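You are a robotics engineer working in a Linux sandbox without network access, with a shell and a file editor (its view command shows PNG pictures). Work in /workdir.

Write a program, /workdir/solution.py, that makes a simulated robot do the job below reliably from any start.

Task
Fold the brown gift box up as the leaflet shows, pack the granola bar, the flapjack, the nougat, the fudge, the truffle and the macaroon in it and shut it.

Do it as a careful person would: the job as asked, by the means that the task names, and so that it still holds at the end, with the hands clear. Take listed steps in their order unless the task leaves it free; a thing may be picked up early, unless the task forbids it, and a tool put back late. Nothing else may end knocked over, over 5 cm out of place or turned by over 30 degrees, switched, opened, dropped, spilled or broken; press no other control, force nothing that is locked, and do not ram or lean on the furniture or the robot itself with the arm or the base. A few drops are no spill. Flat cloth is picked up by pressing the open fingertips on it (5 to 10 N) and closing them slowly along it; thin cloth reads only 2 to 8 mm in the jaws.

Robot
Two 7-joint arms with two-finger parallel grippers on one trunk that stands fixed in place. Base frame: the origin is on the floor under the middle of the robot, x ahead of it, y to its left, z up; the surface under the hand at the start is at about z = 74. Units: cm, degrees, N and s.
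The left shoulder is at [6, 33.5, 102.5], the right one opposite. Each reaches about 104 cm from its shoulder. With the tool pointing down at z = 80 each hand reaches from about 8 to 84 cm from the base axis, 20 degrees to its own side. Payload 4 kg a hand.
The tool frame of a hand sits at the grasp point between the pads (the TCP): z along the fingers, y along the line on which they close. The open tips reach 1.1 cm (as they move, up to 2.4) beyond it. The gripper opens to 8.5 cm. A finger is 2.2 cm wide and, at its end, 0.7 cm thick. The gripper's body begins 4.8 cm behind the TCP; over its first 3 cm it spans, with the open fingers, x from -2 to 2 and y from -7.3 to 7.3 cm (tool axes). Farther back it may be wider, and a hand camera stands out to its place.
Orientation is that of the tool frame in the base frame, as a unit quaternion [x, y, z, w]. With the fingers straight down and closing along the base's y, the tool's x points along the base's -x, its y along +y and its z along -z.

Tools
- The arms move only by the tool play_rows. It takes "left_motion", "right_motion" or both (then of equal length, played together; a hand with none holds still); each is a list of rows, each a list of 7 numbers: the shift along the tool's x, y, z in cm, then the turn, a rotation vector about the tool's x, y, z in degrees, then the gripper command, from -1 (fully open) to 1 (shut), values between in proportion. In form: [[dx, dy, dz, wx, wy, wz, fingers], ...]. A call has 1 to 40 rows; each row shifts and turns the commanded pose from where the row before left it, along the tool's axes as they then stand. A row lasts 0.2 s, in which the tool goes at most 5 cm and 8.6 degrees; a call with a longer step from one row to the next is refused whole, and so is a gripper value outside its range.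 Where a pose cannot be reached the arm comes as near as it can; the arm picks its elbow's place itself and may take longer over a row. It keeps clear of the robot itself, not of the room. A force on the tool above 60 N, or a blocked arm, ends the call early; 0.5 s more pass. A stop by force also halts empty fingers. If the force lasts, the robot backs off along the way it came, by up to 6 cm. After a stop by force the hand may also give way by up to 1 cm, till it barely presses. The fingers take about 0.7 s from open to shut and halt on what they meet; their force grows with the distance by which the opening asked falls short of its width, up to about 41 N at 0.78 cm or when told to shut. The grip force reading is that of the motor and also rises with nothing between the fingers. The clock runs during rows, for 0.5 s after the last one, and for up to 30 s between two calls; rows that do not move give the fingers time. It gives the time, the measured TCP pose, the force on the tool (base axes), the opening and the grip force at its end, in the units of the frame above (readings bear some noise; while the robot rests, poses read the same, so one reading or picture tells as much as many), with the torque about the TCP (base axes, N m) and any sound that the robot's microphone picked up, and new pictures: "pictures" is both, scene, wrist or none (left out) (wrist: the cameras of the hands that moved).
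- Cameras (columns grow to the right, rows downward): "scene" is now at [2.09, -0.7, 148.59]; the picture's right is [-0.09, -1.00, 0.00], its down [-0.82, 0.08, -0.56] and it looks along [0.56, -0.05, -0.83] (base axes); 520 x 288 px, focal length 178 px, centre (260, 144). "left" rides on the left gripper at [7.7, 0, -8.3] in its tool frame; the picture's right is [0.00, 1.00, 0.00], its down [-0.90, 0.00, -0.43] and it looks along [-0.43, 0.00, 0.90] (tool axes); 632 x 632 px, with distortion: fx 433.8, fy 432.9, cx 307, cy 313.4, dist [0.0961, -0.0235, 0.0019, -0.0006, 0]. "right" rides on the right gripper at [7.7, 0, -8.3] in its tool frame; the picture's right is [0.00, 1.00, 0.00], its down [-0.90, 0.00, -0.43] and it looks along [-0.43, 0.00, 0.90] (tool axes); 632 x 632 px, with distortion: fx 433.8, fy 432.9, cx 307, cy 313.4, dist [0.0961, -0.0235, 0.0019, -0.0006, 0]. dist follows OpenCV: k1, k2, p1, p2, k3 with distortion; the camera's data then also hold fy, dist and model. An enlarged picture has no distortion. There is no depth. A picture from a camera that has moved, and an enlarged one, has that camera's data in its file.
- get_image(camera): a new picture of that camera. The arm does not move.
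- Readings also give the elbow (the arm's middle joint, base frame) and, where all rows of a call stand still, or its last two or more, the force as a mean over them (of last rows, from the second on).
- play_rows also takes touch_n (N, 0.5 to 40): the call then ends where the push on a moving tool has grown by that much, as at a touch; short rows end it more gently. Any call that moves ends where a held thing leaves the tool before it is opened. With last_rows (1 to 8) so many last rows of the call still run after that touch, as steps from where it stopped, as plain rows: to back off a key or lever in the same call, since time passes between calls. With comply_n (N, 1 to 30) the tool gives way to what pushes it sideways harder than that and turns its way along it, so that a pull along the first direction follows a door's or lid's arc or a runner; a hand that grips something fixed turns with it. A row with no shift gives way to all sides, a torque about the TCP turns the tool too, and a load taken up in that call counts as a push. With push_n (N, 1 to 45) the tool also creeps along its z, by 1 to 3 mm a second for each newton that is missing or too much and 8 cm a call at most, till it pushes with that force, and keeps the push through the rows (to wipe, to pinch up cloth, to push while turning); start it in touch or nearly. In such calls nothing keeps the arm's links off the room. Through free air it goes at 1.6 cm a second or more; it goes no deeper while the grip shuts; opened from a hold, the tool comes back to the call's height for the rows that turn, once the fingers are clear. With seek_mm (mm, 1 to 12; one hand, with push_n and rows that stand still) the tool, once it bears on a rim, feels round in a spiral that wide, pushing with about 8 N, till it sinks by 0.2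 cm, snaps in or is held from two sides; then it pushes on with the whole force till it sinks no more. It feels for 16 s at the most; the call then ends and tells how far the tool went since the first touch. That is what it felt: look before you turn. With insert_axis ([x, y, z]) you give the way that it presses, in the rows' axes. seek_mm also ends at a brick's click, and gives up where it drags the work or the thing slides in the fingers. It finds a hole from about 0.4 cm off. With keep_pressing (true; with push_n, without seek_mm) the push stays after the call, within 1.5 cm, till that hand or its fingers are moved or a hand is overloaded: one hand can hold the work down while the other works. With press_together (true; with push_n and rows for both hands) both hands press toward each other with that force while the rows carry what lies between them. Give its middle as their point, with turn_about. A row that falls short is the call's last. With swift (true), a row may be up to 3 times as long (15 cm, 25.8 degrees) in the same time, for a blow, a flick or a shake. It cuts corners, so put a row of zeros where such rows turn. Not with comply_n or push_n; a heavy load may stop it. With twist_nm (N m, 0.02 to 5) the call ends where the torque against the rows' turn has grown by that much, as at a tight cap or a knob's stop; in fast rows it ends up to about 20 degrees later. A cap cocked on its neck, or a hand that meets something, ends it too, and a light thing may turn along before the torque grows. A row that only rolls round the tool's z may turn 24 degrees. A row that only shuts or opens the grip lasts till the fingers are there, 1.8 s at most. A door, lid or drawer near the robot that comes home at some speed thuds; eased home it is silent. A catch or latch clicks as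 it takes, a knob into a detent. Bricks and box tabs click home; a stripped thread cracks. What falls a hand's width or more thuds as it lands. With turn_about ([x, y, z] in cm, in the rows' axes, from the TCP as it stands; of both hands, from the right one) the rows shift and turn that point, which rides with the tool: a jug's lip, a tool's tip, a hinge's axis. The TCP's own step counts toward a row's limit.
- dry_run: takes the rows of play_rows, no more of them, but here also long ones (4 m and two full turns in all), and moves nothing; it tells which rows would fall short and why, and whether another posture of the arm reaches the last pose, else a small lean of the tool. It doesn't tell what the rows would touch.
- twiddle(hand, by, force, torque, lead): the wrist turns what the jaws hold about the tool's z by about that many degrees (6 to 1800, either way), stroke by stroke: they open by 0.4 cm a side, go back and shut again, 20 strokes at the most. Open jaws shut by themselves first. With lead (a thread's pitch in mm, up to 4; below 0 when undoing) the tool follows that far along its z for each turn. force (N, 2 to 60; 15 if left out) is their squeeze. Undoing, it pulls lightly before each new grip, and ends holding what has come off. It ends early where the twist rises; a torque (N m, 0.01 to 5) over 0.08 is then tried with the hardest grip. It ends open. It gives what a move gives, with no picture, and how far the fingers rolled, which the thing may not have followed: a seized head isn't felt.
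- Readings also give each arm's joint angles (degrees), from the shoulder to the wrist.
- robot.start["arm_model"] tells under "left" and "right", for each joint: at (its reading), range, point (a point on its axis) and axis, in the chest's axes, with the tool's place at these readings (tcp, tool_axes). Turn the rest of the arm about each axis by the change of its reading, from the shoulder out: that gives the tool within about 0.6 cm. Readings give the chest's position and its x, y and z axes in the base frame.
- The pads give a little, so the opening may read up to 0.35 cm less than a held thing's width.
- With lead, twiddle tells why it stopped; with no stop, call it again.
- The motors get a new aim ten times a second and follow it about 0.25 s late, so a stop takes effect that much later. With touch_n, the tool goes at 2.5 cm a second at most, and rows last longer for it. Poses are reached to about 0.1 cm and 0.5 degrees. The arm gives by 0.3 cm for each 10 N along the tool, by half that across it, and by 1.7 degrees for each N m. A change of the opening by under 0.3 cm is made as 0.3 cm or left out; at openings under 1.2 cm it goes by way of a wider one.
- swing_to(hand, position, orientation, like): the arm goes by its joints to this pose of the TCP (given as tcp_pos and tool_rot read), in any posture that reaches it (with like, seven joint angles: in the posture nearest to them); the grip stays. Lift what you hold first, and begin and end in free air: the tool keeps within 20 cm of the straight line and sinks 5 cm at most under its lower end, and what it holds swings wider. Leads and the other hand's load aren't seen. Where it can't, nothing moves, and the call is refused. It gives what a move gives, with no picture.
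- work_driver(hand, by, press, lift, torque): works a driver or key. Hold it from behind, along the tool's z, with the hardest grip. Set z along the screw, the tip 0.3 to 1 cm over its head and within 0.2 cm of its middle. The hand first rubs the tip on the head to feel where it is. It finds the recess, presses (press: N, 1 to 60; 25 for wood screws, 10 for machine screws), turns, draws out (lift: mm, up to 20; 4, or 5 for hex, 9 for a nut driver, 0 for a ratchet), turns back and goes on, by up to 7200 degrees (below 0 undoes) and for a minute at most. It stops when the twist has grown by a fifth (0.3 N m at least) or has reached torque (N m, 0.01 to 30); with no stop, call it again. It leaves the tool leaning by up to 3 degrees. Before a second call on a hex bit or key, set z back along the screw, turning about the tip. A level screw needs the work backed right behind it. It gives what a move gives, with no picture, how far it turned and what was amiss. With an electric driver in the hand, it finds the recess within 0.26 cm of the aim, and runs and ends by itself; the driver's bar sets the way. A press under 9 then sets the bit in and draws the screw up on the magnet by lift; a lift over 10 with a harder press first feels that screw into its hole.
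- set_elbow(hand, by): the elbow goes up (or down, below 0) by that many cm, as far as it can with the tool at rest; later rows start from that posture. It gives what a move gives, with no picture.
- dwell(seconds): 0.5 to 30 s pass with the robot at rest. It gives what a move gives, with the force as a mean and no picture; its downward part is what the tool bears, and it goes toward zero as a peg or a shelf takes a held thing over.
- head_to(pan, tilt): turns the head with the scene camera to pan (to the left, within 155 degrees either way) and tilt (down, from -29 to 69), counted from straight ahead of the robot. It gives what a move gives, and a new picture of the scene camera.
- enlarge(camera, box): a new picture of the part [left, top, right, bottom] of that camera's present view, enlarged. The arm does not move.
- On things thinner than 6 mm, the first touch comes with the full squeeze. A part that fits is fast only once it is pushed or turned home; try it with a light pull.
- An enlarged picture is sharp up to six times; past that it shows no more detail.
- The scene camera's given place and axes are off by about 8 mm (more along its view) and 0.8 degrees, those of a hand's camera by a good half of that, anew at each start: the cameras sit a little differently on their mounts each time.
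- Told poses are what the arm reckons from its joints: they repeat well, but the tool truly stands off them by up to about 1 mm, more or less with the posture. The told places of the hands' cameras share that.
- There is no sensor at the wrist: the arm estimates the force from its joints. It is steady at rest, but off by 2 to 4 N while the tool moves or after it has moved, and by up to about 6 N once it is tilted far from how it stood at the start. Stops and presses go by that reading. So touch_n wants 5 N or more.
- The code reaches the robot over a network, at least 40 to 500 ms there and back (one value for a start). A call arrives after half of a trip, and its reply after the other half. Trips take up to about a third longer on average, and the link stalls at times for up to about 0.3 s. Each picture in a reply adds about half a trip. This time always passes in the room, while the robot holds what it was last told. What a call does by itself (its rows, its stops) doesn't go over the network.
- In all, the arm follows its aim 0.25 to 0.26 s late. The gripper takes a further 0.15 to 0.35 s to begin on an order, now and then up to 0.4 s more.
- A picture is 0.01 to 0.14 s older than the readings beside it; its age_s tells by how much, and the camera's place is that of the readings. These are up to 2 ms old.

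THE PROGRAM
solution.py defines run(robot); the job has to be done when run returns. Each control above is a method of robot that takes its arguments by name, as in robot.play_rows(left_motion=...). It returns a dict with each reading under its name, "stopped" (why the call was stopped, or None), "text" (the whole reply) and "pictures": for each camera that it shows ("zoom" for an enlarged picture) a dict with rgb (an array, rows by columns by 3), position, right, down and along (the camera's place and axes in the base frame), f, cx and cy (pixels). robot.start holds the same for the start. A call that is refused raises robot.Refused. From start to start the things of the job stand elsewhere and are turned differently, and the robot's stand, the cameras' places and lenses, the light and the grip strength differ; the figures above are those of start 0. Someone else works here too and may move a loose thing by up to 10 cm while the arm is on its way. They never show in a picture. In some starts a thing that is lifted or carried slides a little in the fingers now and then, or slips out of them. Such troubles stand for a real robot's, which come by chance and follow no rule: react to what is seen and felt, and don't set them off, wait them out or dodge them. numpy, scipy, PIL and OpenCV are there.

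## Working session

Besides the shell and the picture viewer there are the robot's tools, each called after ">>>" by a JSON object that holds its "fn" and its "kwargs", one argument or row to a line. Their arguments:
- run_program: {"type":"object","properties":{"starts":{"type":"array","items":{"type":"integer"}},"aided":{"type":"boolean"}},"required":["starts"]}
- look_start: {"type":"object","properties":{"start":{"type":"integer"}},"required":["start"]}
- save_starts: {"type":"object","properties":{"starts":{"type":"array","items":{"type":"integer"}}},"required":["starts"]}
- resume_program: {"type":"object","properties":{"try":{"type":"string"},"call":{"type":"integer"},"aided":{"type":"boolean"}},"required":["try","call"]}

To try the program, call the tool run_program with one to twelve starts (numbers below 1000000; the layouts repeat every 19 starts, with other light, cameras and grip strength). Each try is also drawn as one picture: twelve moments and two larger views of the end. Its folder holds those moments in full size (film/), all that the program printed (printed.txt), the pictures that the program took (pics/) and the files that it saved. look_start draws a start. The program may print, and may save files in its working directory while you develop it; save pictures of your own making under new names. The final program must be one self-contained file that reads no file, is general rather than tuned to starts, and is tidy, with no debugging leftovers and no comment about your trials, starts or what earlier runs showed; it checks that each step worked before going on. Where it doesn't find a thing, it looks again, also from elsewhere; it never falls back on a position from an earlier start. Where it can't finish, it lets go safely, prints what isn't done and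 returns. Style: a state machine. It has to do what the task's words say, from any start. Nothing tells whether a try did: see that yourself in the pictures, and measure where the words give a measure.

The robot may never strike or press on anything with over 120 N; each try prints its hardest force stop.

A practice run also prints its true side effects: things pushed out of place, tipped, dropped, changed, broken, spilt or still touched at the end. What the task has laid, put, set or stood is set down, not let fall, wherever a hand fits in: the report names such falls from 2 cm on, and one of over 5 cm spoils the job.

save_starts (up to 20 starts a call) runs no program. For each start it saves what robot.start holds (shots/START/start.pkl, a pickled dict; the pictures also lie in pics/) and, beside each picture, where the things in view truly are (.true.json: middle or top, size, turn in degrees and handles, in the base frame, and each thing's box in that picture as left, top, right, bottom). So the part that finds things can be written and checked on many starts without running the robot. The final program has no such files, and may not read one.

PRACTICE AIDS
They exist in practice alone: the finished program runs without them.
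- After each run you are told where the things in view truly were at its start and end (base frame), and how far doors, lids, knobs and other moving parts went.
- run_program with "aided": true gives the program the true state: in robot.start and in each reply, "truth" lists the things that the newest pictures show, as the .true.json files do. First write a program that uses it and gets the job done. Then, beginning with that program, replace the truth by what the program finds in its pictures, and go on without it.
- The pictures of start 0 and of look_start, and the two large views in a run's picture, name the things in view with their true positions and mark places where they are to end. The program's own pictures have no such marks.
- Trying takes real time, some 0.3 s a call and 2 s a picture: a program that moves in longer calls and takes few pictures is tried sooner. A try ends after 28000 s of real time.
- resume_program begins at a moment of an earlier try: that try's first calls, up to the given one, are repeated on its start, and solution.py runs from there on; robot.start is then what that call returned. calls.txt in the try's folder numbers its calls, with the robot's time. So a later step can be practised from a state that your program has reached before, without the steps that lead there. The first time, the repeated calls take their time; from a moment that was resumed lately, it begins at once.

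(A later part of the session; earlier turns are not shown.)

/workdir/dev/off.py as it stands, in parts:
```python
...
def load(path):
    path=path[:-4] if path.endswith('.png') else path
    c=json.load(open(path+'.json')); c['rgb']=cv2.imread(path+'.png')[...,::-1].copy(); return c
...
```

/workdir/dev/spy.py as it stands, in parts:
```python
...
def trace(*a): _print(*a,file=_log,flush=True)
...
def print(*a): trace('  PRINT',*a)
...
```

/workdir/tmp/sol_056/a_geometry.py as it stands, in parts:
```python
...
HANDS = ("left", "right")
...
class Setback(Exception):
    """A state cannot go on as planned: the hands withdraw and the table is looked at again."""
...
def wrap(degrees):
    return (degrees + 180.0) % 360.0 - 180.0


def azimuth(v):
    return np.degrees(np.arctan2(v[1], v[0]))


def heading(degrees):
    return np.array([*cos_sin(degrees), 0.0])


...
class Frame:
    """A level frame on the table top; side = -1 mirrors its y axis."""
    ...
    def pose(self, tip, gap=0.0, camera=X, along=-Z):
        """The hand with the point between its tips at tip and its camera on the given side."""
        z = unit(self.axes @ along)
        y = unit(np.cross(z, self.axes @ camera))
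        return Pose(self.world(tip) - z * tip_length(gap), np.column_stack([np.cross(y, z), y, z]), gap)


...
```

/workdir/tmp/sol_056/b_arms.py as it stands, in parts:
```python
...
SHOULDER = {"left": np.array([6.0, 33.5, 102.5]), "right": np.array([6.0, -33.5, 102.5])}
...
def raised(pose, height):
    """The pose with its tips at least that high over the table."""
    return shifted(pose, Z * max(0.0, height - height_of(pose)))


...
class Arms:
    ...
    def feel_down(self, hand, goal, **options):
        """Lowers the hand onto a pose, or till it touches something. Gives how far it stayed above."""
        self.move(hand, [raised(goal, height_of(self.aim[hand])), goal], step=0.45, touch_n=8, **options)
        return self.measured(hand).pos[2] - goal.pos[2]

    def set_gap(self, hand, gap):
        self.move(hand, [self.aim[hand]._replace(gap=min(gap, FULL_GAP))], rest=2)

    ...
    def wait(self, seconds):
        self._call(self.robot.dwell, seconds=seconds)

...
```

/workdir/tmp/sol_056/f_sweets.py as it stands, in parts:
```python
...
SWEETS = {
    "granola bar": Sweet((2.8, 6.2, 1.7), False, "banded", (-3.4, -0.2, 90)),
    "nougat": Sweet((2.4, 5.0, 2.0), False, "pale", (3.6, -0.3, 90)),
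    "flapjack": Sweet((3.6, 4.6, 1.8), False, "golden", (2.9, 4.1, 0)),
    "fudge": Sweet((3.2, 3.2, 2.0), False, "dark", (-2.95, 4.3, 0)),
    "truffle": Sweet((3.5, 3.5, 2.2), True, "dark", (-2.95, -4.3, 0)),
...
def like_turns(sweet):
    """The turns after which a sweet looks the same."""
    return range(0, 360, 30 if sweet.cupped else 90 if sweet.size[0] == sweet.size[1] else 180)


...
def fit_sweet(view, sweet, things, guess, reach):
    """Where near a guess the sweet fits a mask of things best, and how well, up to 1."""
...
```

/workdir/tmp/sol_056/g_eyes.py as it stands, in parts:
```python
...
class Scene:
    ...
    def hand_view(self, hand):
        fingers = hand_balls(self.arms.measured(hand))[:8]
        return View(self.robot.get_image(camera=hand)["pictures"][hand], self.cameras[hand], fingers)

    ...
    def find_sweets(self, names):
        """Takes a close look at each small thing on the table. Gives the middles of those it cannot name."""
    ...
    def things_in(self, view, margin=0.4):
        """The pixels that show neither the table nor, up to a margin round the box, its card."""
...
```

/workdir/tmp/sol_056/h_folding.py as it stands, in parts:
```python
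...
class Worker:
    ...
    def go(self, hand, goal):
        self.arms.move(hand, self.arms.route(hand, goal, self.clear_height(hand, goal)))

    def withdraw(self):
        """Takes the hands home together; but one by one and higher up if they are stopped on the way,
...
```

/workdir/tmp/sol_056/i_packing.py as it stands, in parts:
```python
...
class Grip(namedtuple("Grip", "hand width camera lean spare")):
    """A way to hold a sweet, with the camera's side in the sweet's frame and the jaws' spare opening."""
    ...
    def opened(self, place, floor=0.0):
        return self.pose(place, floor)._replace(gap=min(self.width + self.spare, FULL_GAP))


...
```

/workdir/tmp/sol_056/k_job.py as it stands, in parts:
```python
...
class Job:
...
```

>>> {"fn": "resume_program", "kwargs": {
  "try": "058_start113",
  "call": 336,
  "aided": true
}}

```text
start 113: the program ran to its end; ended at 630 s after 0 calls; force stops 0; side effects: gift fudge broken; picture: runs/059_start113/film.png
truly, at the start (base frame, cm): brown gift box middle [46.6, -14.1, 74.1], turned -10.0 degrees; granola bar middle [68.0, 22.2, 74.8], turned 65.0 degrees; brown gift box inside top [46.6, -13.9, 74.3], turned -10.0 degrees; flapjack middle [70.9, 12.0, 74.9], turned 75.0 degrees; nougat middle [70.2, -4.1, 75.0], turned -85.0 degrees; fudge middle [66.7, -18.7, 75.0], turned -163.0 degrees; truffle middle [76.1, -25.3, 75.1], turned -136.0 degrees; macaroon middle [65.6, -10.9, 75.1], turned 126.0 degrees; brown gift box front wall middle [44.7, -24.5, 74.1], turned to -0.0 degrees (shut 90.0, open 0.0); brown gift box wall top middle [44.2, -27.2, 74.1], turned to -0.0 degrees (shut 90.0, open 0.0); brown gift box inner wall middle [43.8, -29.9, 74.1], turned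 to 0.0 degrees (shut 90.0, open 0.0); brown gift box lid flap middle [52.0, 15.6, 74.1], turned to 0.0 degrees (shut 90.0, open 0.0); brown gift box right front ear middle [55.6, -26.6, 74.1], turned to -0.0 degrees (shut 90.0, open 0.0); brown gift box lid middle [50.3, 6.2, 74.1], turned to 0.0 degrees (shut 90.0, open 0.0); brown gift box left front ear middle [33.8, -22.7, 74.1], turned to -0.0 degrees (shut 90.0, open 0.0); brown gift box right side middle [57.5, -16.1, 74.1], turned to 0.0 degrees (shut 90.0, open 0.0)
truly, at the end (base frame, cm): brown gift box middle [44.7, -7.2, 74.1], turned -4.0 degrees; granola bar middle [41.3, -7.3, 75.1], turned 87.0 degrees; brown gift box inside top [44.7, -7.0, 74.3], turned -4.0 degrees; flapjack middle [48.0, -3.3, 75.2], turned -3.0 degrees; nougat middle [48.2, -7.6, 75.3], turned -93.0 degrees; fudge middle [66.7, -18.6, 75.0], turned -163.0 degrees; macaroon middle [65.6, -10.9, 75.1], turned 126.0 degrees; brown gift box right side middle [53.4, -7.8, 76.6], turned to 89.5 degrees (shut 90.0, open 0.0); brown gift box inner wall middle [44.2, -14.6, 76.7], turned to 98.3 degrees (shut 90.0, open 0.0); brown gift box wall top middle [44.2, -15.0, 79.0], turned to 80.7 degrees (shut 90.0, open 0.0); brown gift box right back ear middle [51.2, 0.3, 76.6], turned to 87.8 degrees (shut 90.0, open 0.0); brown gift box lid flap middle [46.3, 16.3, 88.4], turned to 68.2 degrees (shut 90.0, open 0.0); brown gift box back wall middle [45.4, 2.9, 75.6], turned to 37.8 degrees (shut 90.0, open 0.0); brown gift box right lid wing middle [53.9, 9.4, 83.4], turned to 93.2 degrees (shut 90.0, open 0.0); gift box leaflet middle [87.8, 5.3, 87.3], turned -88.0 degrees; brown gift box left side middle [36.1, -6.6, 76.6], turned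 to 89.5 degrees (shut 90.0, open 0.0)
truly, parts that move: brown gift box front wall turns from 90 (shut) to 0 (open) degrees: -0 at the start, -0 to 91.3 on the way, 89.5 at the end; brown gift box wall top turns from 90 (shut) to 0 (open) degrees: -0 at the start, -0 to 81.2 on the way, 80.7 at the end; brown gift box inner wall turns from 90 (shut) to 0 (open) degrees: 0 at the start, 0 to 121.1 on the way, 98.3 at the end; brown gift box lid flap turns from 90 (shut) to 0 (open) degrees: 0 at the start, 0 to 117.2 on the way, 68.2 at the end; brown gift box right front ear turns from 90 (shut) to 0 (open) degrees: -0 at the start, -27.9 to 150.5 on the way, 89.6 at the end; brown gift box lid turns from 90 (shut) to 0 (open) degrees: 0 at the start, -2.8 to 8.9 on the way, 0.1 at the end; brown gift box left front ear turns from 90 (shut) to 0 (open) degrees: -0 at the start, -51 to 151.3 on the way, 89.6 at the end; brown gift box right side turns from 90 (shut) to 0 (open) degrees: 0 at the start, 0 to 146.7 on the way, 89.5 at the end
['time_s: 629.5', 'left_tcp_pos: [45.0, 37.95, 100.4]', 'left_tool_rot: [1.0, 0.0, 0.001, -0.001]', 'left_wrist_force: [2.1, 0.6, 1.0]', 'left_mean force: [2.05, 0.7, 0.98]', 'left_moment: [-0.05, 0.33, -0.13]', 'left_opening: 0.0', 'left_finger_force: 33.3', 'right_tcp_pos: [66.81, -18.63, 76.62]', 'right_tool_rot: [0.99, 0.144, 0.001, 0.002]', 'right_wrist_force: [-0.9, 0.3, -0.4]', 'right_mean force: [-0.91, 0.21, -0.25]', 'right_moment: [-0.04, -0.15, -0.01]', 'right_opening: 2.75', 'right_finger_force: 0.0', 'stopped in row 3 (right hand): the held thing left the tool; the commanded pose is now the measured one']
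```

```bash
cd /workdir && cp tmp/solution_058.py solution.py
```

```text
(no output)
```

```bash
cd /workdir && ls -d runs/05[0-9]* | tr '\n' ' '; echo; find runs -name 'grips*'; head -c 300 runs/052*/log.txt; echo; sed -E 's/ [lr] \[.*F \[[^]]*\]//; s/ E -?[0-9]+//; s/ j7.*//' runs/052*/moves.txt | awk '{print $1,$2,$3,$4,$5}' | sed 's/steps//; s/\/set_gap/g/' | tr '\n' ';' | cut -c1-7000
```

```text
runs/050_start12 runs/050_start14 runs/050_start17 runs/050_start18 runs/050_start5 runs/050_start8 runs/051_start39 runs/051_start40 runs/051_start41 runs/051_start42 runs/051_start44 runs/051_start45 runs/051_start48 runs/051_start49 runs/051_start51 runs/051_start53 runs/051_start54 runs/051_start55 runs/052_start49 runs/053_start41 runs/053_start49 runs/053_start53 runs/054_start39 runs/054_start40 runs/054_start42 runs/054_start44 runs/054_start45 runs/054_start49 runs/054_start54 runs/054_start57 runs/054_start59 runs/054_start66 runs/054_start69 runs/054_start73 runs/055_start42 runs/055_start44 runs/055_start45 runs/055_start57 runs/055_start69 runs/056_start40 runs/056_start42 runs/056_start44 runs/056_start45 runs/056_start49 runs/056_start57 runs/056_start59 runs/056_start60 runs/056_start62 runs/056_start65 runs/056_start69 runs/056_start73 runs/057_start100 runs/057_start101 runs/057_start102 runs/057_start103 runs/057_start104 runs/057_start105 runs/057_start106 runs/057_start107 runs/057_start108 runs/057_start109 runs/057_start110 runs/057_start111 runs/058_start112 runs/058_start113 runs/058_start114 runs/058_start115 runs/058_start116 runs/058_start117 runs/058_start118 runs/058_start20417 runs/058_start314159 runs/058_start5003 runs/058_start77731 runs/058_start902211 runs/059_start113 
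runs/053_start53/grips.txt
runs/053_start49/grips.txt
runs/053_start41/grips.txt
   see 8 [ 36.6  -8.8 -11.3] err [-0.89  0.74 -0.6 ]  | things 6
fudge B 3.08/3(1.2) 3.08/3(1.2) 3.08/3(1.1) 3.08/2(1.2) 3.08/4(1.2) 3.08/4(1.2) 2.97/0(2.7) 2.97/0(1.2) 2.97/0(1.2) 2.97/0(1.1) 2.97/0(1.2) 2.97/0(1.2) 2.97/0(1.2) 2.97/0(1.2)
fudge A 2.97/0(1.8) 2.97/0(1.8) 2.97/0(1.8) 2.97/0(1.8) 2.9
1 2 <module>/begin 0.0 22;2 9 _run_code/<module>/begin/swing_home  ;3 10 <module>/begin  ;4 20 _run_code/<module>/begin/swing_home  ;13 26 /go 5.64 0;14 28 g 3.65 0;15 30 g 3.35 0;16 31 g 3.08 3;17 32 g 4.08 0;18 34 g 3.67 0;19 35 g 3.24 0;20 36 g 3.08 3;21 38 g 3.97 0;22 39 g 3.67 0;23 40 g 3.27 0;24 41 g 3.08 3;25 43 g 3.97 0;26 44 g 3.67 0;27 46 g 3.27 0;28 47 g 3.08 2;29 48 g 3.97 0;30 50 g 3.67 0;31 51 g 3.27 0;32 52 g 3.08 4;33 54 g 4.05 0;34 55 g 3.65 0;35 56 g 3.32 0;36 57 g 3.08 4;37 59 g 4.05 0;38 60 g 3.65 0;39 61 g 3.32 0;40 63 g 3.89 0;41 64 g 2.97 0;42 66 g 4.08 0;43 67 g 3.67 0;44 68 g 3.27 0;45 70 g 2.97 0;46 71 g 4.05 0;47 73 g 3.65 0;48 74 g 3.24 0;49 75 g 2.97 0;50 77 g 4.05 0;51 78 g 3.65 0;52 79 g 3.35 0;53 80 g 2.97 0;54 82 g 4.05 0;55 84 g 3.65 0;56 85 g 3.35 0;57 86 g 2.97 0;58 88 g 4.05 0;59 89 g 3.65 0;60 90 g 3.35 0;61 91 g 2.97 0;62 93 g 4.05 0;63 94 g 3.65 0;64 96 g 3.35 0;65 97 g 2.97 0;66 98 g 4.05 0;67 100 g 3.65 0;68 101 g 3.35 0;69 102 g 2.97 0;70 104 g 5.64 0;71 106 g 2.97 0;72 108 g 5.64 0;73 109 g 2.97 0;74 111 g 5.64 0;75 113 g 2.97 0;76 115 g 5.64 0;77 117 g 2.97 0;78 118 g 5.64 0;79 120 g 2.92 1;80 122 g 5.59 0;81 124 g 2.97 2;82 125 g 5.64 0;83 127 g 2.97 0;84 129 g 5.64 0;85 130 g 2.97 0;86 132 g 5.64 0;87 134 g 2.97 0;88 135 g 5.64 0;89 137 g 2.97 0;90 139 g 5.64 0;91 140 g 2.92 2;92 142 g 5.59 0;93 144 g 2.97 1;94 145 g 5.64 0;95 147 g 2.97 0;96 149 g 5.64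 0;97 151 g 2.97 0;98 153 g 5.64 0;99 156 /withdraw/go_home  ;103 160 /go 6.05 0;104 161 g 4.05 0;105 162 g 3.75 0;106 163 g 3.51 4;107 165 g 4.35 0;108 166 g 4.08 0;109 167 g 3.67 0;110 169 g 3.51 3;111 170 g 4.4 0;112 171 g 4.0 0;113 173 g 3.67 0;114 174 g 3.32 21;115 175 g 4.43 0;116 177 g 4.05 0;117 178 g 3.73 0;118 179 g 3.27 21;119 180 g 4.4 0;120 182 g 4.0 0;121 183 g 3.67 0;122 184 g 3.27 21;123 185 g 4.4 0;124 187 g 4.0 0;125 188 g 3.67 0;126 189 g 3.48 2;127 190 g 4.43 0;128 192 g 4.05 0;129 193 g 3.75 0;130 194 g 3.43 2;131 196 g 4.43 0;132 197 g 4.05 0;133 198 g 3.73 0;134 200 g 3.27 21;135 201 g 4.43 0;136 203 g 4.05 0;137 204 g 3.75 0;138 205 g 3.43 2;139 207 g 4.43 0;140 208 g 4.05 0;141 209 g 3.73 0;142 211 g 4.08 1;143 212 g 3.48 0;144 213 g 3.48 1;145 215 g 4.35 0;146 216 g 4.08 0;147 217 g 3.67 0;148 218 g 3.43 2;149 220 g 4.43 0;150 221 g 4.05 0;151 222 g 3.73 0;152 224 g 4.21 1;153 225 g 3.43 2;154 226 g 4.43 0;155 228 g 4.05 0;156 229 g 3.73 0;157 231 g 3.27 20;158 232 g 4.4 0;159 233 g 4.0 0;160 234 g 3.73 0;161 235 g 3.48 1;162 237 g 6.08 0;163 239 g 3.43 3;164 240 g 5.99 0;165 242 g 3.43 3;166 243 g 5.99 0;167 246 g 3.43 3;168 246 g 3.43 2;169 248 g 5.99 0;170 250 g 3.43 3;171 252 g 5.99 0;172 254 g 4.21 0;173 255 g 3.4 3;174 256 g 5.97 0;175 258 g 3.4 2;176 260 g 5.99 0;177 261 g 3.4 3;178 263 g 5.99 0;179 265 g 3.4 3;180 267 g 5.99 0;181 268 g 3.4 3;182 270 g 5.99 0;183 271 g 3.4 3;184 273 g 5.99 0;185 275 g 3.4 2;186 277 g 5.99 0;187 278 g 3.4 2;188 280 g 5.99 0;189 282 g 3.4 3;190 284 g 5.99 0;191 285 g 3.4 2;192 287 g 5.99 0;193 290 /withdraw/go_home  ;197 294 /go 5.83 0;198 296 g 3.83 0;199 297 g 3.51 0;200 298 g 3.32 5;201 300 g 4.24 0;202 301 g 3.83 0;203 303 g 3.51 0;204 304 g 3.32 5;205 305 g 4.16 0;206 307 g 3.89 0;207 308 g 3.48 0;208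 310 g 3.35 5;209 312 g 4.21 0;210 313 g 3.81 0;211 314 g 3.51 0;212 316 g 3.05 21;213 318 g 3.24 0;214 319 g 4.24 0;215 320 g 3.83 0;216 321 g 3.51 0;217 323 g 3.21 0;218 324 g 4.21 0;219 325 g 3.81 0;220 327 g 3.51 0;221 328 g 3.21 0;222 330 g 4.21 0;223 331 g 3.81 0;224 332 g 3.51 0;225 333 g 3.21 0;226 335 g 4.21 0;227 336 g 3.81 0;228 337 g 3.51 0;229 338 g 3.21 0;230 340 g 4.21 0;231 341 g 3.81 0;232 342 g 3.51 0;233 343 g 3.21 0;234 345 g 4.21 0;235 346 g 3.81 0;236 347 g 3.51 0;237 348 g 3.21 0;238 350 g 4.21 0;239 351 g 3.81 0;240 352 g 3.48 0;241 354 g 3.21 0;242 355 g 4.21 0;243 356 g 3.81 0;244 358 g 3.48 0;245 359 g 3.21 0;246 360 g 4.21 0;247 361 g 3.81 0;248 363 g 3.48 0;249 364 g 3.21 0;250 365 g 4.21 0;251 366 g 3.81 0;252 368 g 3.48 0;253 369 g 3.21 0;254 370 g 5.81 0;255 372 g 3.13 1;256 374 g 5.81 0;257 376 g 3.13 0;258 378 g 5.83 0;259 379 g 3.13 0;260 381 g 5.83 0;261 383 g 3.13 0;262 384 g 5.83 0;263 386 g 3.16 0;264 388 g 5.83 0;265 390 g 3.16 0;266 392 g 5.83 0;267 393 g 3.16 0;268 395 g 5.83 0;269 397 g 3.16 0;270 398 g 5.83 0;271 400 g 3.16 0;272 402 g 5.83 0;273 404 g 3.16 0;274 405 g 5.83 0;275 407 g 3.16 0;276 409 g 5.83 0;277 410 g 3.16 0;278 412 g 5.83 0;279 414 g 3.16 0;280 415 g 5.83 0;281 417 g 3.16 0;282 419 g 5.83 0;283 422 /withdraw/go_home  ;
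```

```bash
cd /workdir && python - <<'E'
import glob,collections
for f in sorted(glob.glob('runs/053*/grips.txt')):
    d=collections.defaultdict(list)
    for l in open(f):
        a=l.split(); d[tuple(a[1:4]),a[0]].append(f"{a[4]}/{float(a[5]):.0f}({a[6]})"+(f">{a[7]}/{float(a[8]):.0f}" if abs(float(a[8])-float(a[5]))>2 else ''))
    print(f)
    for k in sorted(d): print(*k[0],k[1],*d[k])
E
python - <<'E'
import pickle
s=pickle.load(open('/workdir/shots/0/start.pkl','rb'))
print([k for k in s]); print(s['text'][:1500])
E
```

```text
runs/053_start41/grips.txt
0.1 0.25 0 fla 3.52/3(1.9) 3.36/1(1.3) 3.4/0(1.4) 3.4/0(1.3) 3.4/0(1.3)
0.1 0.25 0 gra 2.6/0(1.3) 2.56/0(1.3) 2.56/0(1.3) 2.56/0(1.4) 2.56/0(1.4)
0.1 0.25 0 mac 3.36/5(2.0) 3.36/5(2.1) 3.36/5(1.5) 3.36/5(1.8) 3.36/5(1.7)
0.1 0.25 0 nou 2.2/2(1.8) 2.2/0(1.4) 2.2/0(1.4) 2.2/0(1.3) 2.2/0(1.3)
0.1 0.25 1 fla 3.48/4(1.6) 3.48/4(1.6) 3.36/1(1.2) 3.36/1(1.2) 3.36/1(1.7)
0.1 0.25 1 gra 2.64/11(1.2)>2.4/25 2.56/1(1.6) 2.56/1(1.7) 2.56/1(1.3) 2.56/1(1.2)
0.1 0.25 1 mac 3.36/6(1.4) 3.36/6(1.6) 3.32/6(1.6) 3.32/5(1.1) 3.32/6(1.6)
0.1 0.25 1 nou 2.32/4(1.2) 2.2/0(1.6) 2.2/1(1.2) 2.2/1(1.7) 2.2/1(1.1)
0.1 0.5 0 fla 3.4/9(1.5) 3.4/10(1.8) 3.28/6(2.1) 3.28/5(1.8) 3.28/5(1.6)
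0.1 0.5 0 gra 2.64/9(1.7) 2.48/6(1.8) 2.48/6(1.7) 2.48/6(1.5) 2.48/6(1.8)
0.1 0.5 0 mac 3.28/12(1.8) 3.28/13(1.9) 3.28/12(2.2) 3.28/12(2.2) 3.28/12(1.7)
0.1 0.5 0 nou 2.24/12(1.7) 2.12/6(1.6) 2.12/6(1.7) 2.12/6(1.8) 2.12/6(1.7)
2.4 0.18 0 fla 3.52/4(1.9) 3.44/0(3.0) 3.4/1(1.7) 3.4/0(1.9) 3.4/0(1.7)
2.4 0.18 0 gra 2.6/0(1.8) 2.56/0(1.7) 2.56/0(1.7) 2.56/0(2.1) 2.56/0(1.7)
2.4 0.18 0 mac 3.4/4(1.9) 3.4/4(1.7) 3.36/4(1.8) 3.36/4(1.7) 3.36/4(1.9)
2.4 0.18 0 nou 2.24/0(1.9) 2.2/0(1.8) 2.2/0(1.8) 2.2/0(1.7) 2.2/0(2.0)
2.4 0.25 1 fla 3.52/4(1.9) 3.48/4(2.1) 3.4/1(1.9) 3.4/1(2.0) 3.36/0(2.1)
2.4 0.25 1 gra 2.6/0(1.9) 2.56/0(2.1) 2.56/1(2.1) 2.56/0(1.9) 2.56/0(1.9)
2.4 0.25 1 mac 3.36/5(2.2) 3.36/5(2.0) 3.36/4(1.9) 3.36/4(2.1) 3.36/5(2.2)
2.4 0.25 1 nou 2.16/1(3.7) 2.2/0(2.1) 2.2/0(2.0) 2.2/0(2.0) 2.2/0(1.9)
2.4 0.3 0 fla 3.48/5(2.2) 3.48/5(1.7) 3.32/3(1.9) 3.36/1(2.0) 3.36/2(1.9)
2.4 0.3 0 gra 2.68/5(1.8) 2.56/1(1.7) 2.52/2(1.9) 2.52/2(1.8) 2.56/2(1.9)
2.4 0.3 0 mac 3.36/5(1.9) 3.36/6(1.7) 3.32/6(1.7) 3.32/6(1.8) 3.32/6(2.0)
2.4 0.3 0 nou 2.28/6(1.9) 2.16/2(2.0) 2.16/1(1.8) 2.16/1(2.0) 2.16/1(1.7)
2.4 0.5 0 fla 3.4/9(2.3) 3.4/9(2.4) 3.28/5(2.0) 3.28/4(1.9) 3.28/4(1.9)
2.4 0.5 0 gra 2.64/10(1.9) 2.48/4(1.8) 2.48/5(1.7) 2.48/4(1.9) 2.48/4(2.0)
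2.4 0.5 0 mac 3.28/12(2.5) 3.28/11(1.9) 3.28/10(2.0) 3.28/11(1.9) 3.28/10(1.9)
2.4 0.5 0 nou 2.28/12(2.3) 2.12/5(2.0) 2.12/4(1.8) 2.12/4(2.0) 2.12/5(1.7)
runs/053_start49/grips.txt
0.1 0.25 0 fla 3.48/2(3.1) 3.43/2(2.8) 3.43/2(1.2) 3.43/2(1.1) 3.43/2(1.2)
0.1 0.25 0 gra 2.73/5(1.4) 2.73/5(1.6) 2.73/4(1.4) 2.73/5(1.3) 2.73/4(1.3)
0.1 0.25 0 mac 3.35/5(1.6) 3.32/6(1.4) 3.32/6(1.6) 3.32/7(1.6) 3.32/7(1.6)
0.1 0.25 0 nou 2.32/4(1.4) 2.32/4(1.4) 2.32/5(1.6) 2.32/5(1.4) 2.32/4(1.6)
0.1 0.25 1 fla 3.48/3(1.5) 3.43/3(4.0) 3.24/20(1.5)>3.43/0 3.43/1(1.0) 3.24/20(1.5)>3.43/1
0.1 0.25 1 gra 2.73/5(1.5) 2.67/6(1.4) 2.73/6(1.5) 2.73/5(1.4) 2.73/6(1.0)
0.1 0.25 1 mac 3.32/7(1.4) 3.32/6(1.5) 3.32/4(1.5) 3.27/10(1.5)>3.32/6 3.32/7(1.0)
0.1 0.25 1 nou 2.32/6(1.5) 2.32/5(1.7) 2.32/6(1.5) 2.32/6(1.0) 2.27/10(1.1)>2.32/6
0.1 0.5 0 fla 3.4/12(1.6) 3.32/9(1.3) 3.32/9(1.6) 3.32/6(1.3) 3.32/7(1.6)
0.1 0.5 0 gra 2.65/12(1.6) 2.65/12(1.6) 2.65/12(1.6) 2.65/12(1.4) 2.65/12(1.6)
0.1 0.5 0 mac 3.24/14(1.6) 3.27/14(1.6) 3.27/14(1.6) 3.27/14(2.1) 3.27/13(2.3)
0.1 0.5 0 nou 2.27/13(1.6) 2.27/14(2.1) 2.27/14(2.1) 2.27/13(2.1) 2.27/14(1.6)
2.4 0.18 0 fla 3.48/1(1.6) 3.48/1(1.6) 3.43/1(1.8) 3.43/1(2.0) 3.43/1(1.8)
2.4 0.18 0 gra 2.59/24(3.0)>2.73/3 2.73/3(3.7) 2.75/2(2.2) 2.73/3(3.6) 2.65/22(5.0)>2.65/3
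2.4 0.18 0 mac 3.35/4(1.8) 3.35/4(1.8) 3.35/4(1.8) 3.35/4(1.6) 3.35/4(1.6)
2.4 0.18 0 nou 2.32/4(1.7) 2.32/3(1.6) 2.32/3(1.6) 2.32/4(1.8) 2.32/3(1.8)
2.4 0.25 1 fla 3.43/3(2.7) 3.43/2(1.8) 3.43/2(1.8) 3.43/2(2.0) 3.43/2(2.0)
2.4 0.25 1 gra 2.73/6(2.2) 2.73/6(2.2) 2.73/6(2.2) 2.67/6(2.2) 2.73/6(2.1)
2.4 0.25 1 mac 3.32/6(2.2) 3.32/6(2.0) 3.32/5(2.3) 3.32/6(2.5) 3.32/5(2.7)
2.4 0.25 1 nou 2.32/6(1.8) 2.32/6(2.2) 2.32/6(2.2) 2.32/6(1.7) 2.32/6(2.0)
2.4 0.3 0 fla 3.48/5(1.9) 3.4/3(3.1) 3.24/22(4.7)>3.43/4 3.4/2(3.0) 3.4/2(3.0)
2.4 0.3 0 gra 2.67/8(2.0) 2.67/7(2.0) 2.67/7(2.3) 2.67/7(2.1) 2.67/8(1.8)
2.4 0.3 0 mac 3.32/8(1.9) 3.32/8(1.7) 3.32/7(2.3) 3.32/7(2.1) 3.32/7(2.3)
2.4 0.3 0 nou 2.32/7(2.3) 2.32/7(2.3) 2.32/7(2.3) 2.32/8(2.3) 2.32/7(2.1)
2.4 0.5 0 fla 3.4/12(2.0) 3.32/9(1.8) 3.32/7(2.1) 3.32/8(2.3) 3.32/7(2.1)
2.4 0.5 0 gra 2.65/14(1.8) 2.65/13(2.0) 2.65/13(2.0) 2.65/13(1.8) 2.65/14(2.2)
2.4 0.5 0 mac 3.24/14(1.8) 3.27/12(1.8) 3.27/14(2.3) 3.27/14(1.8) 3.27/14(2.3)
2.4 0.5 0 nou 2.27/12(2.1) 2.27/13(2.3) 2.27/13(2.1) 2.27/13(2.2) 2.27/13(2.3)
runs/053_start53/grips.txt
0.1 0.25 0 fla 3.51/4(1.5) 3.48/2(1.4) 3.43/3(1.2) 3.43/2(1.4) 3.43/3(1.2)
0.1 0.25 0 gra 2.73/4(1.5) 2.73/4(1.5) 2.73/4(1.4) 2.73/4(1.6) 2.73/4(1.4)
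0.1 0.25 0 mac 3.27/4(1.6) 3.27/3(1.7) 3.27/3(3.4) 3.27/3(1.5) 3.27/3(1.4)
0.1 0.25 0 nou 2.32/4(1.3) 2.32/4(1.6) 2.32/4(1.4) 2.32/4(1.5) 2.32/4(1.5)
0.1 0.25 1 fla 3.51/5(1.0) 3.51/5(1.0) 3.43/4(1.0) 3.43/4(1.1) 3.43/4(1.4)
0.1 0.25 1 gra 2.73/4(1.5) 2.73/4(0.9) 2.73/4(0.9) 2.73/4(1.0) 2.73/5(1.4)
0.1 0.25 1 mac 3.27/5(1.4) 3.27/4(1.4) 3.27/4(1.4) 3.24/4(1.5) 3.24/4(1.0)
0.1 0.25 1 nou 2.32/4(1.4) 2.32/4(1.4) 2.32/4(1.5) 2.32/4(1.0) 2.32/4(1.5)
0.1 0.5 0 fla 3.43/11(1.5) 3.43/12(1.5) 3.35/8(1.5) 3.35/8(1.5) 3.35/8(1.4)
0.1 0.5 0 gra 2.65/12(1.5) 2.65/12(1.6) 2.65/12(1.6) 2.65/12(1.5) 2.65/12(1.6)
0.1 0.5 0 mac 3.21/11(1.6) 3.21/12(1.4) 3.21/11(1.6) 3.21/8(1.6) 3.21/8(1.6)
0.1 0.5 0 nou 2.27/12(1.6) 2.27/13(1.5) 2.27/13(1.6) 2.27/13(1.5) 2.27/12(1.5)
2.4 0.18 0 fla 3.51/4(1.6) 3.48/0(2.8) 3.48/2(1.6) 3.48/2(1.7) 3.48/2(1.7)
2.4 0.18 0 gra 2.73/5(1.6) 2.73/4(1.5) 2.73/4(1.5) 2.73/4(1.8) 2.73/4(1.7)
2.4 0.18 0 mac 3.32/3(2.4) 3.32/3(2.2) 3.32/2(1.6) 3.27/2(1.5) 3.27/2(1.7)
2.4 0.18 0 nou 2.32/4(1.5) 2.32/5(1.5) 2.32/4(1.7) 2.32/4(1.6) 2.32/3(1.8)
2.4 0.25 1 fla 3.51/4(1.7) 3.51/4(1.7) 3.43/4(1.9) 3.43/4(2.0) 3.43/4(1.8)
2.4 0.25 1 gra 2.73/4(1.7) 2.73/4(2.0) 2.73/4(1.8) 2.73/4(1.9) 2.73/4(2.0)
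2.4 0.25 1 mac 3.27/4(1.9) 3.27/5(1.8) 3.27/4(1.8) 3.24/4(1.8) 3.24/4(2.0)
2.4 0.25 1 nou 2.32/4(1.8) 2.32/4(2.0) 2.32/4(2.0) 2.32/4(1.7) 2.32/4(1.7)
2.4 0.3 0 fla 3.48/5(1.7) 3.48/7(1.6) 3.43/3(1.7) 3.43/3(1.8) 3.43/3(1.8)
2.4 0.3 0 gra 2.73/5(1.7) 2.67/6(1.6) 2.67/7(1.7) 2.67/6(1.7) 2.67/7(1.6)
2.4 0.3 0 mac 3.27/5(1.6) 3.24/6(1.6) 3.24/7(1.6) 3.13/29(2.3)>3.24/4 3.24/3(1.8)
2.4 0.3 0 nou 2.32/8(1.6) 2.32/7(1.7) 2.32/7(1.7) 2.32/7(1.7) 2.32/7(1.7)
2.4 0.5 0 fla 3.4/12(1.6) 3.43/10(1.7) 3.35/9(1.8) 3.35/9(1.6) 3.35/8(1.7)
2.4 0.5 0 gra 2.65/12(1.8) 2.65/11(1.7) 2.65/11(1.7) 2.65/11(1.6) 2.65/10(1.7)
2.4 0.5 0 mac 3.24/10(1.7) 3.21/10(1.7) 3.21/10(1.5) 3.21/10(1.5) 3.21/9(1.7)
2.4 0.5 0 nou 2.27/12(2.2) 2.24/13(1.6) 2.24/13(1.6) 2.24/13(1.8) 2.24/14(1.6)
['stopped', 'text', 'time_s', 'left_tcp_pos', 'left_tool_rot', 'left_wrist_force', 'left_moment', 'left_opening', 'left_finger_force', 'left_joint angles', 'left_elbow', 'right_tcp_pos', 'right_tool_rot', 'right_wrist_force', 'right_moment', 'right_opening', 'right_finger_force', 'right_joint angles', 'right_elbow', 'chest position', 'chest axes', 'head pan, tilt', 'pictures', 'arm_model']
time_s: 0.0
left_tcp_pos: [44.32, 12.25, 104.83]
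left_tool_rot: [-0.001, 1.0, -0.001, 0.0]
left_wrist_force: [0.0, 0.0, 0.0]
left_moment: [0.0, 0.0, 0.0]
left_opening: 8.53
left_finger_force: 0.1
left_joint angles: [3.3, 21.7, -36.5, 83.7, 12.9, 78.8, 139.6]
left_elbow: [21.18, 32.8, 141.7]
right_tcp_pos: [54.89, -31.17, 99.44]
right_tool_rot: [-0.001, 1.0, 0.0, 0.001]
right_wrist_force: [0.0, 0.0, 0.0]
right_moment: [0.0, 0.0, 0.0]
right_opening: 8.53
right_finger_force: 0.1
right_joint angles: [33.1, 33.0, 52.6, 82.4, -26.3, 77.4, -159.3]
right_elbow: [25.99, -20.91, 137.5]
chest position: [-0.0, 0.0, 102.48]
chest axes: [[1.0, 0.0004, 0.0], [-0.0004, 1.0, 0.0], [0.0, 0.0, 1.0]]
head pan, tilt: [-5.3, 55.7]
```

```bash
cd /workdir && cat > dev/x5.py <<'E'

SEQ=[(2.4,s) for s in (.5,.4,.45,.5,.55,.6,.65,.7,.75,.8,.5)]
NAMES=('fudge','truffle','flapjack','macaroon')
def close(arms,hand,w,far,sq):
    arms.set_gap(hand,w-sq)
def prepare():
    def steps(self,states):
        arms,sc=self.arms,self.scene
        f=open('grips.txt','w'); _print('shut',[arms.reading[h+'_finger_force'] for h in HANDS],file=f)
        for name in NAMES:
            sweet=SWEETS[name]; w=sweet.size[0]-.1*sweet.cupped
            for again in range(3):
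                sc.find_sweets(list(SWEETS))
                if name not in sc.sweets: break
                pl=sc.sweets[name]; hand=HANDS[int(pl.origin[1]<0)]
                g=min((Grip(hand,w,heading(t),0,2.4) for t in (90,270)),key=lambda g:abs(wrap(azimuth(g.pose(pl).rot[:,0])-azimuth(pl.origin-SHOULDER[hand]))))
                try:
                    self.packer.go(hand,raised(g.opened(pl),3.4)); arms.wait(.5); view=sc.hand_view(hand)
                    place,score=fit_sweet(view,sweet,sc.things_in(view),pl,2)
                    turn=min((wrap(place.yaw+by-pl.yaw) for by in like_turns(sweet)),key=abs)
                    if score<.4 or abs(turn)>15 or np.linalg.norm(place.origin-pl.origin)>1.9: raise Setback('moved')
                    if arms.feel_down(hand,g.opened(Frame(*place.origin[:2],pl.yaw+turn)))>.6: raise Setback('on')
                    out=[]
                    for far,sq in SEQ:
                        if far!=arms.aim[hand].gap-w: arms.set_gap(hand,w+far)
                        t=SPY.t; n=SPY.n; close(arms,hand,w,far,sq)
                        out.append(f"{arms.reading[hand+'_opening']:.2f}/{arms.reading[hand+'_finger_force']:.0f}"+(f'({SPY.t-t:.1f})' if SPY.t-t>2.6 else ''))
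                    _print(name[:3],hand[0],*out,file=f,flush=True)
                    arms.set_gap(hand,w+2.4); self.packer.withdraw(); break
                except Setback as e: trace(name,e); self.packer.withdraw()
    Job.step_through=steps
E
dev/mk dev/x5.py
```

```text
(no output)
```

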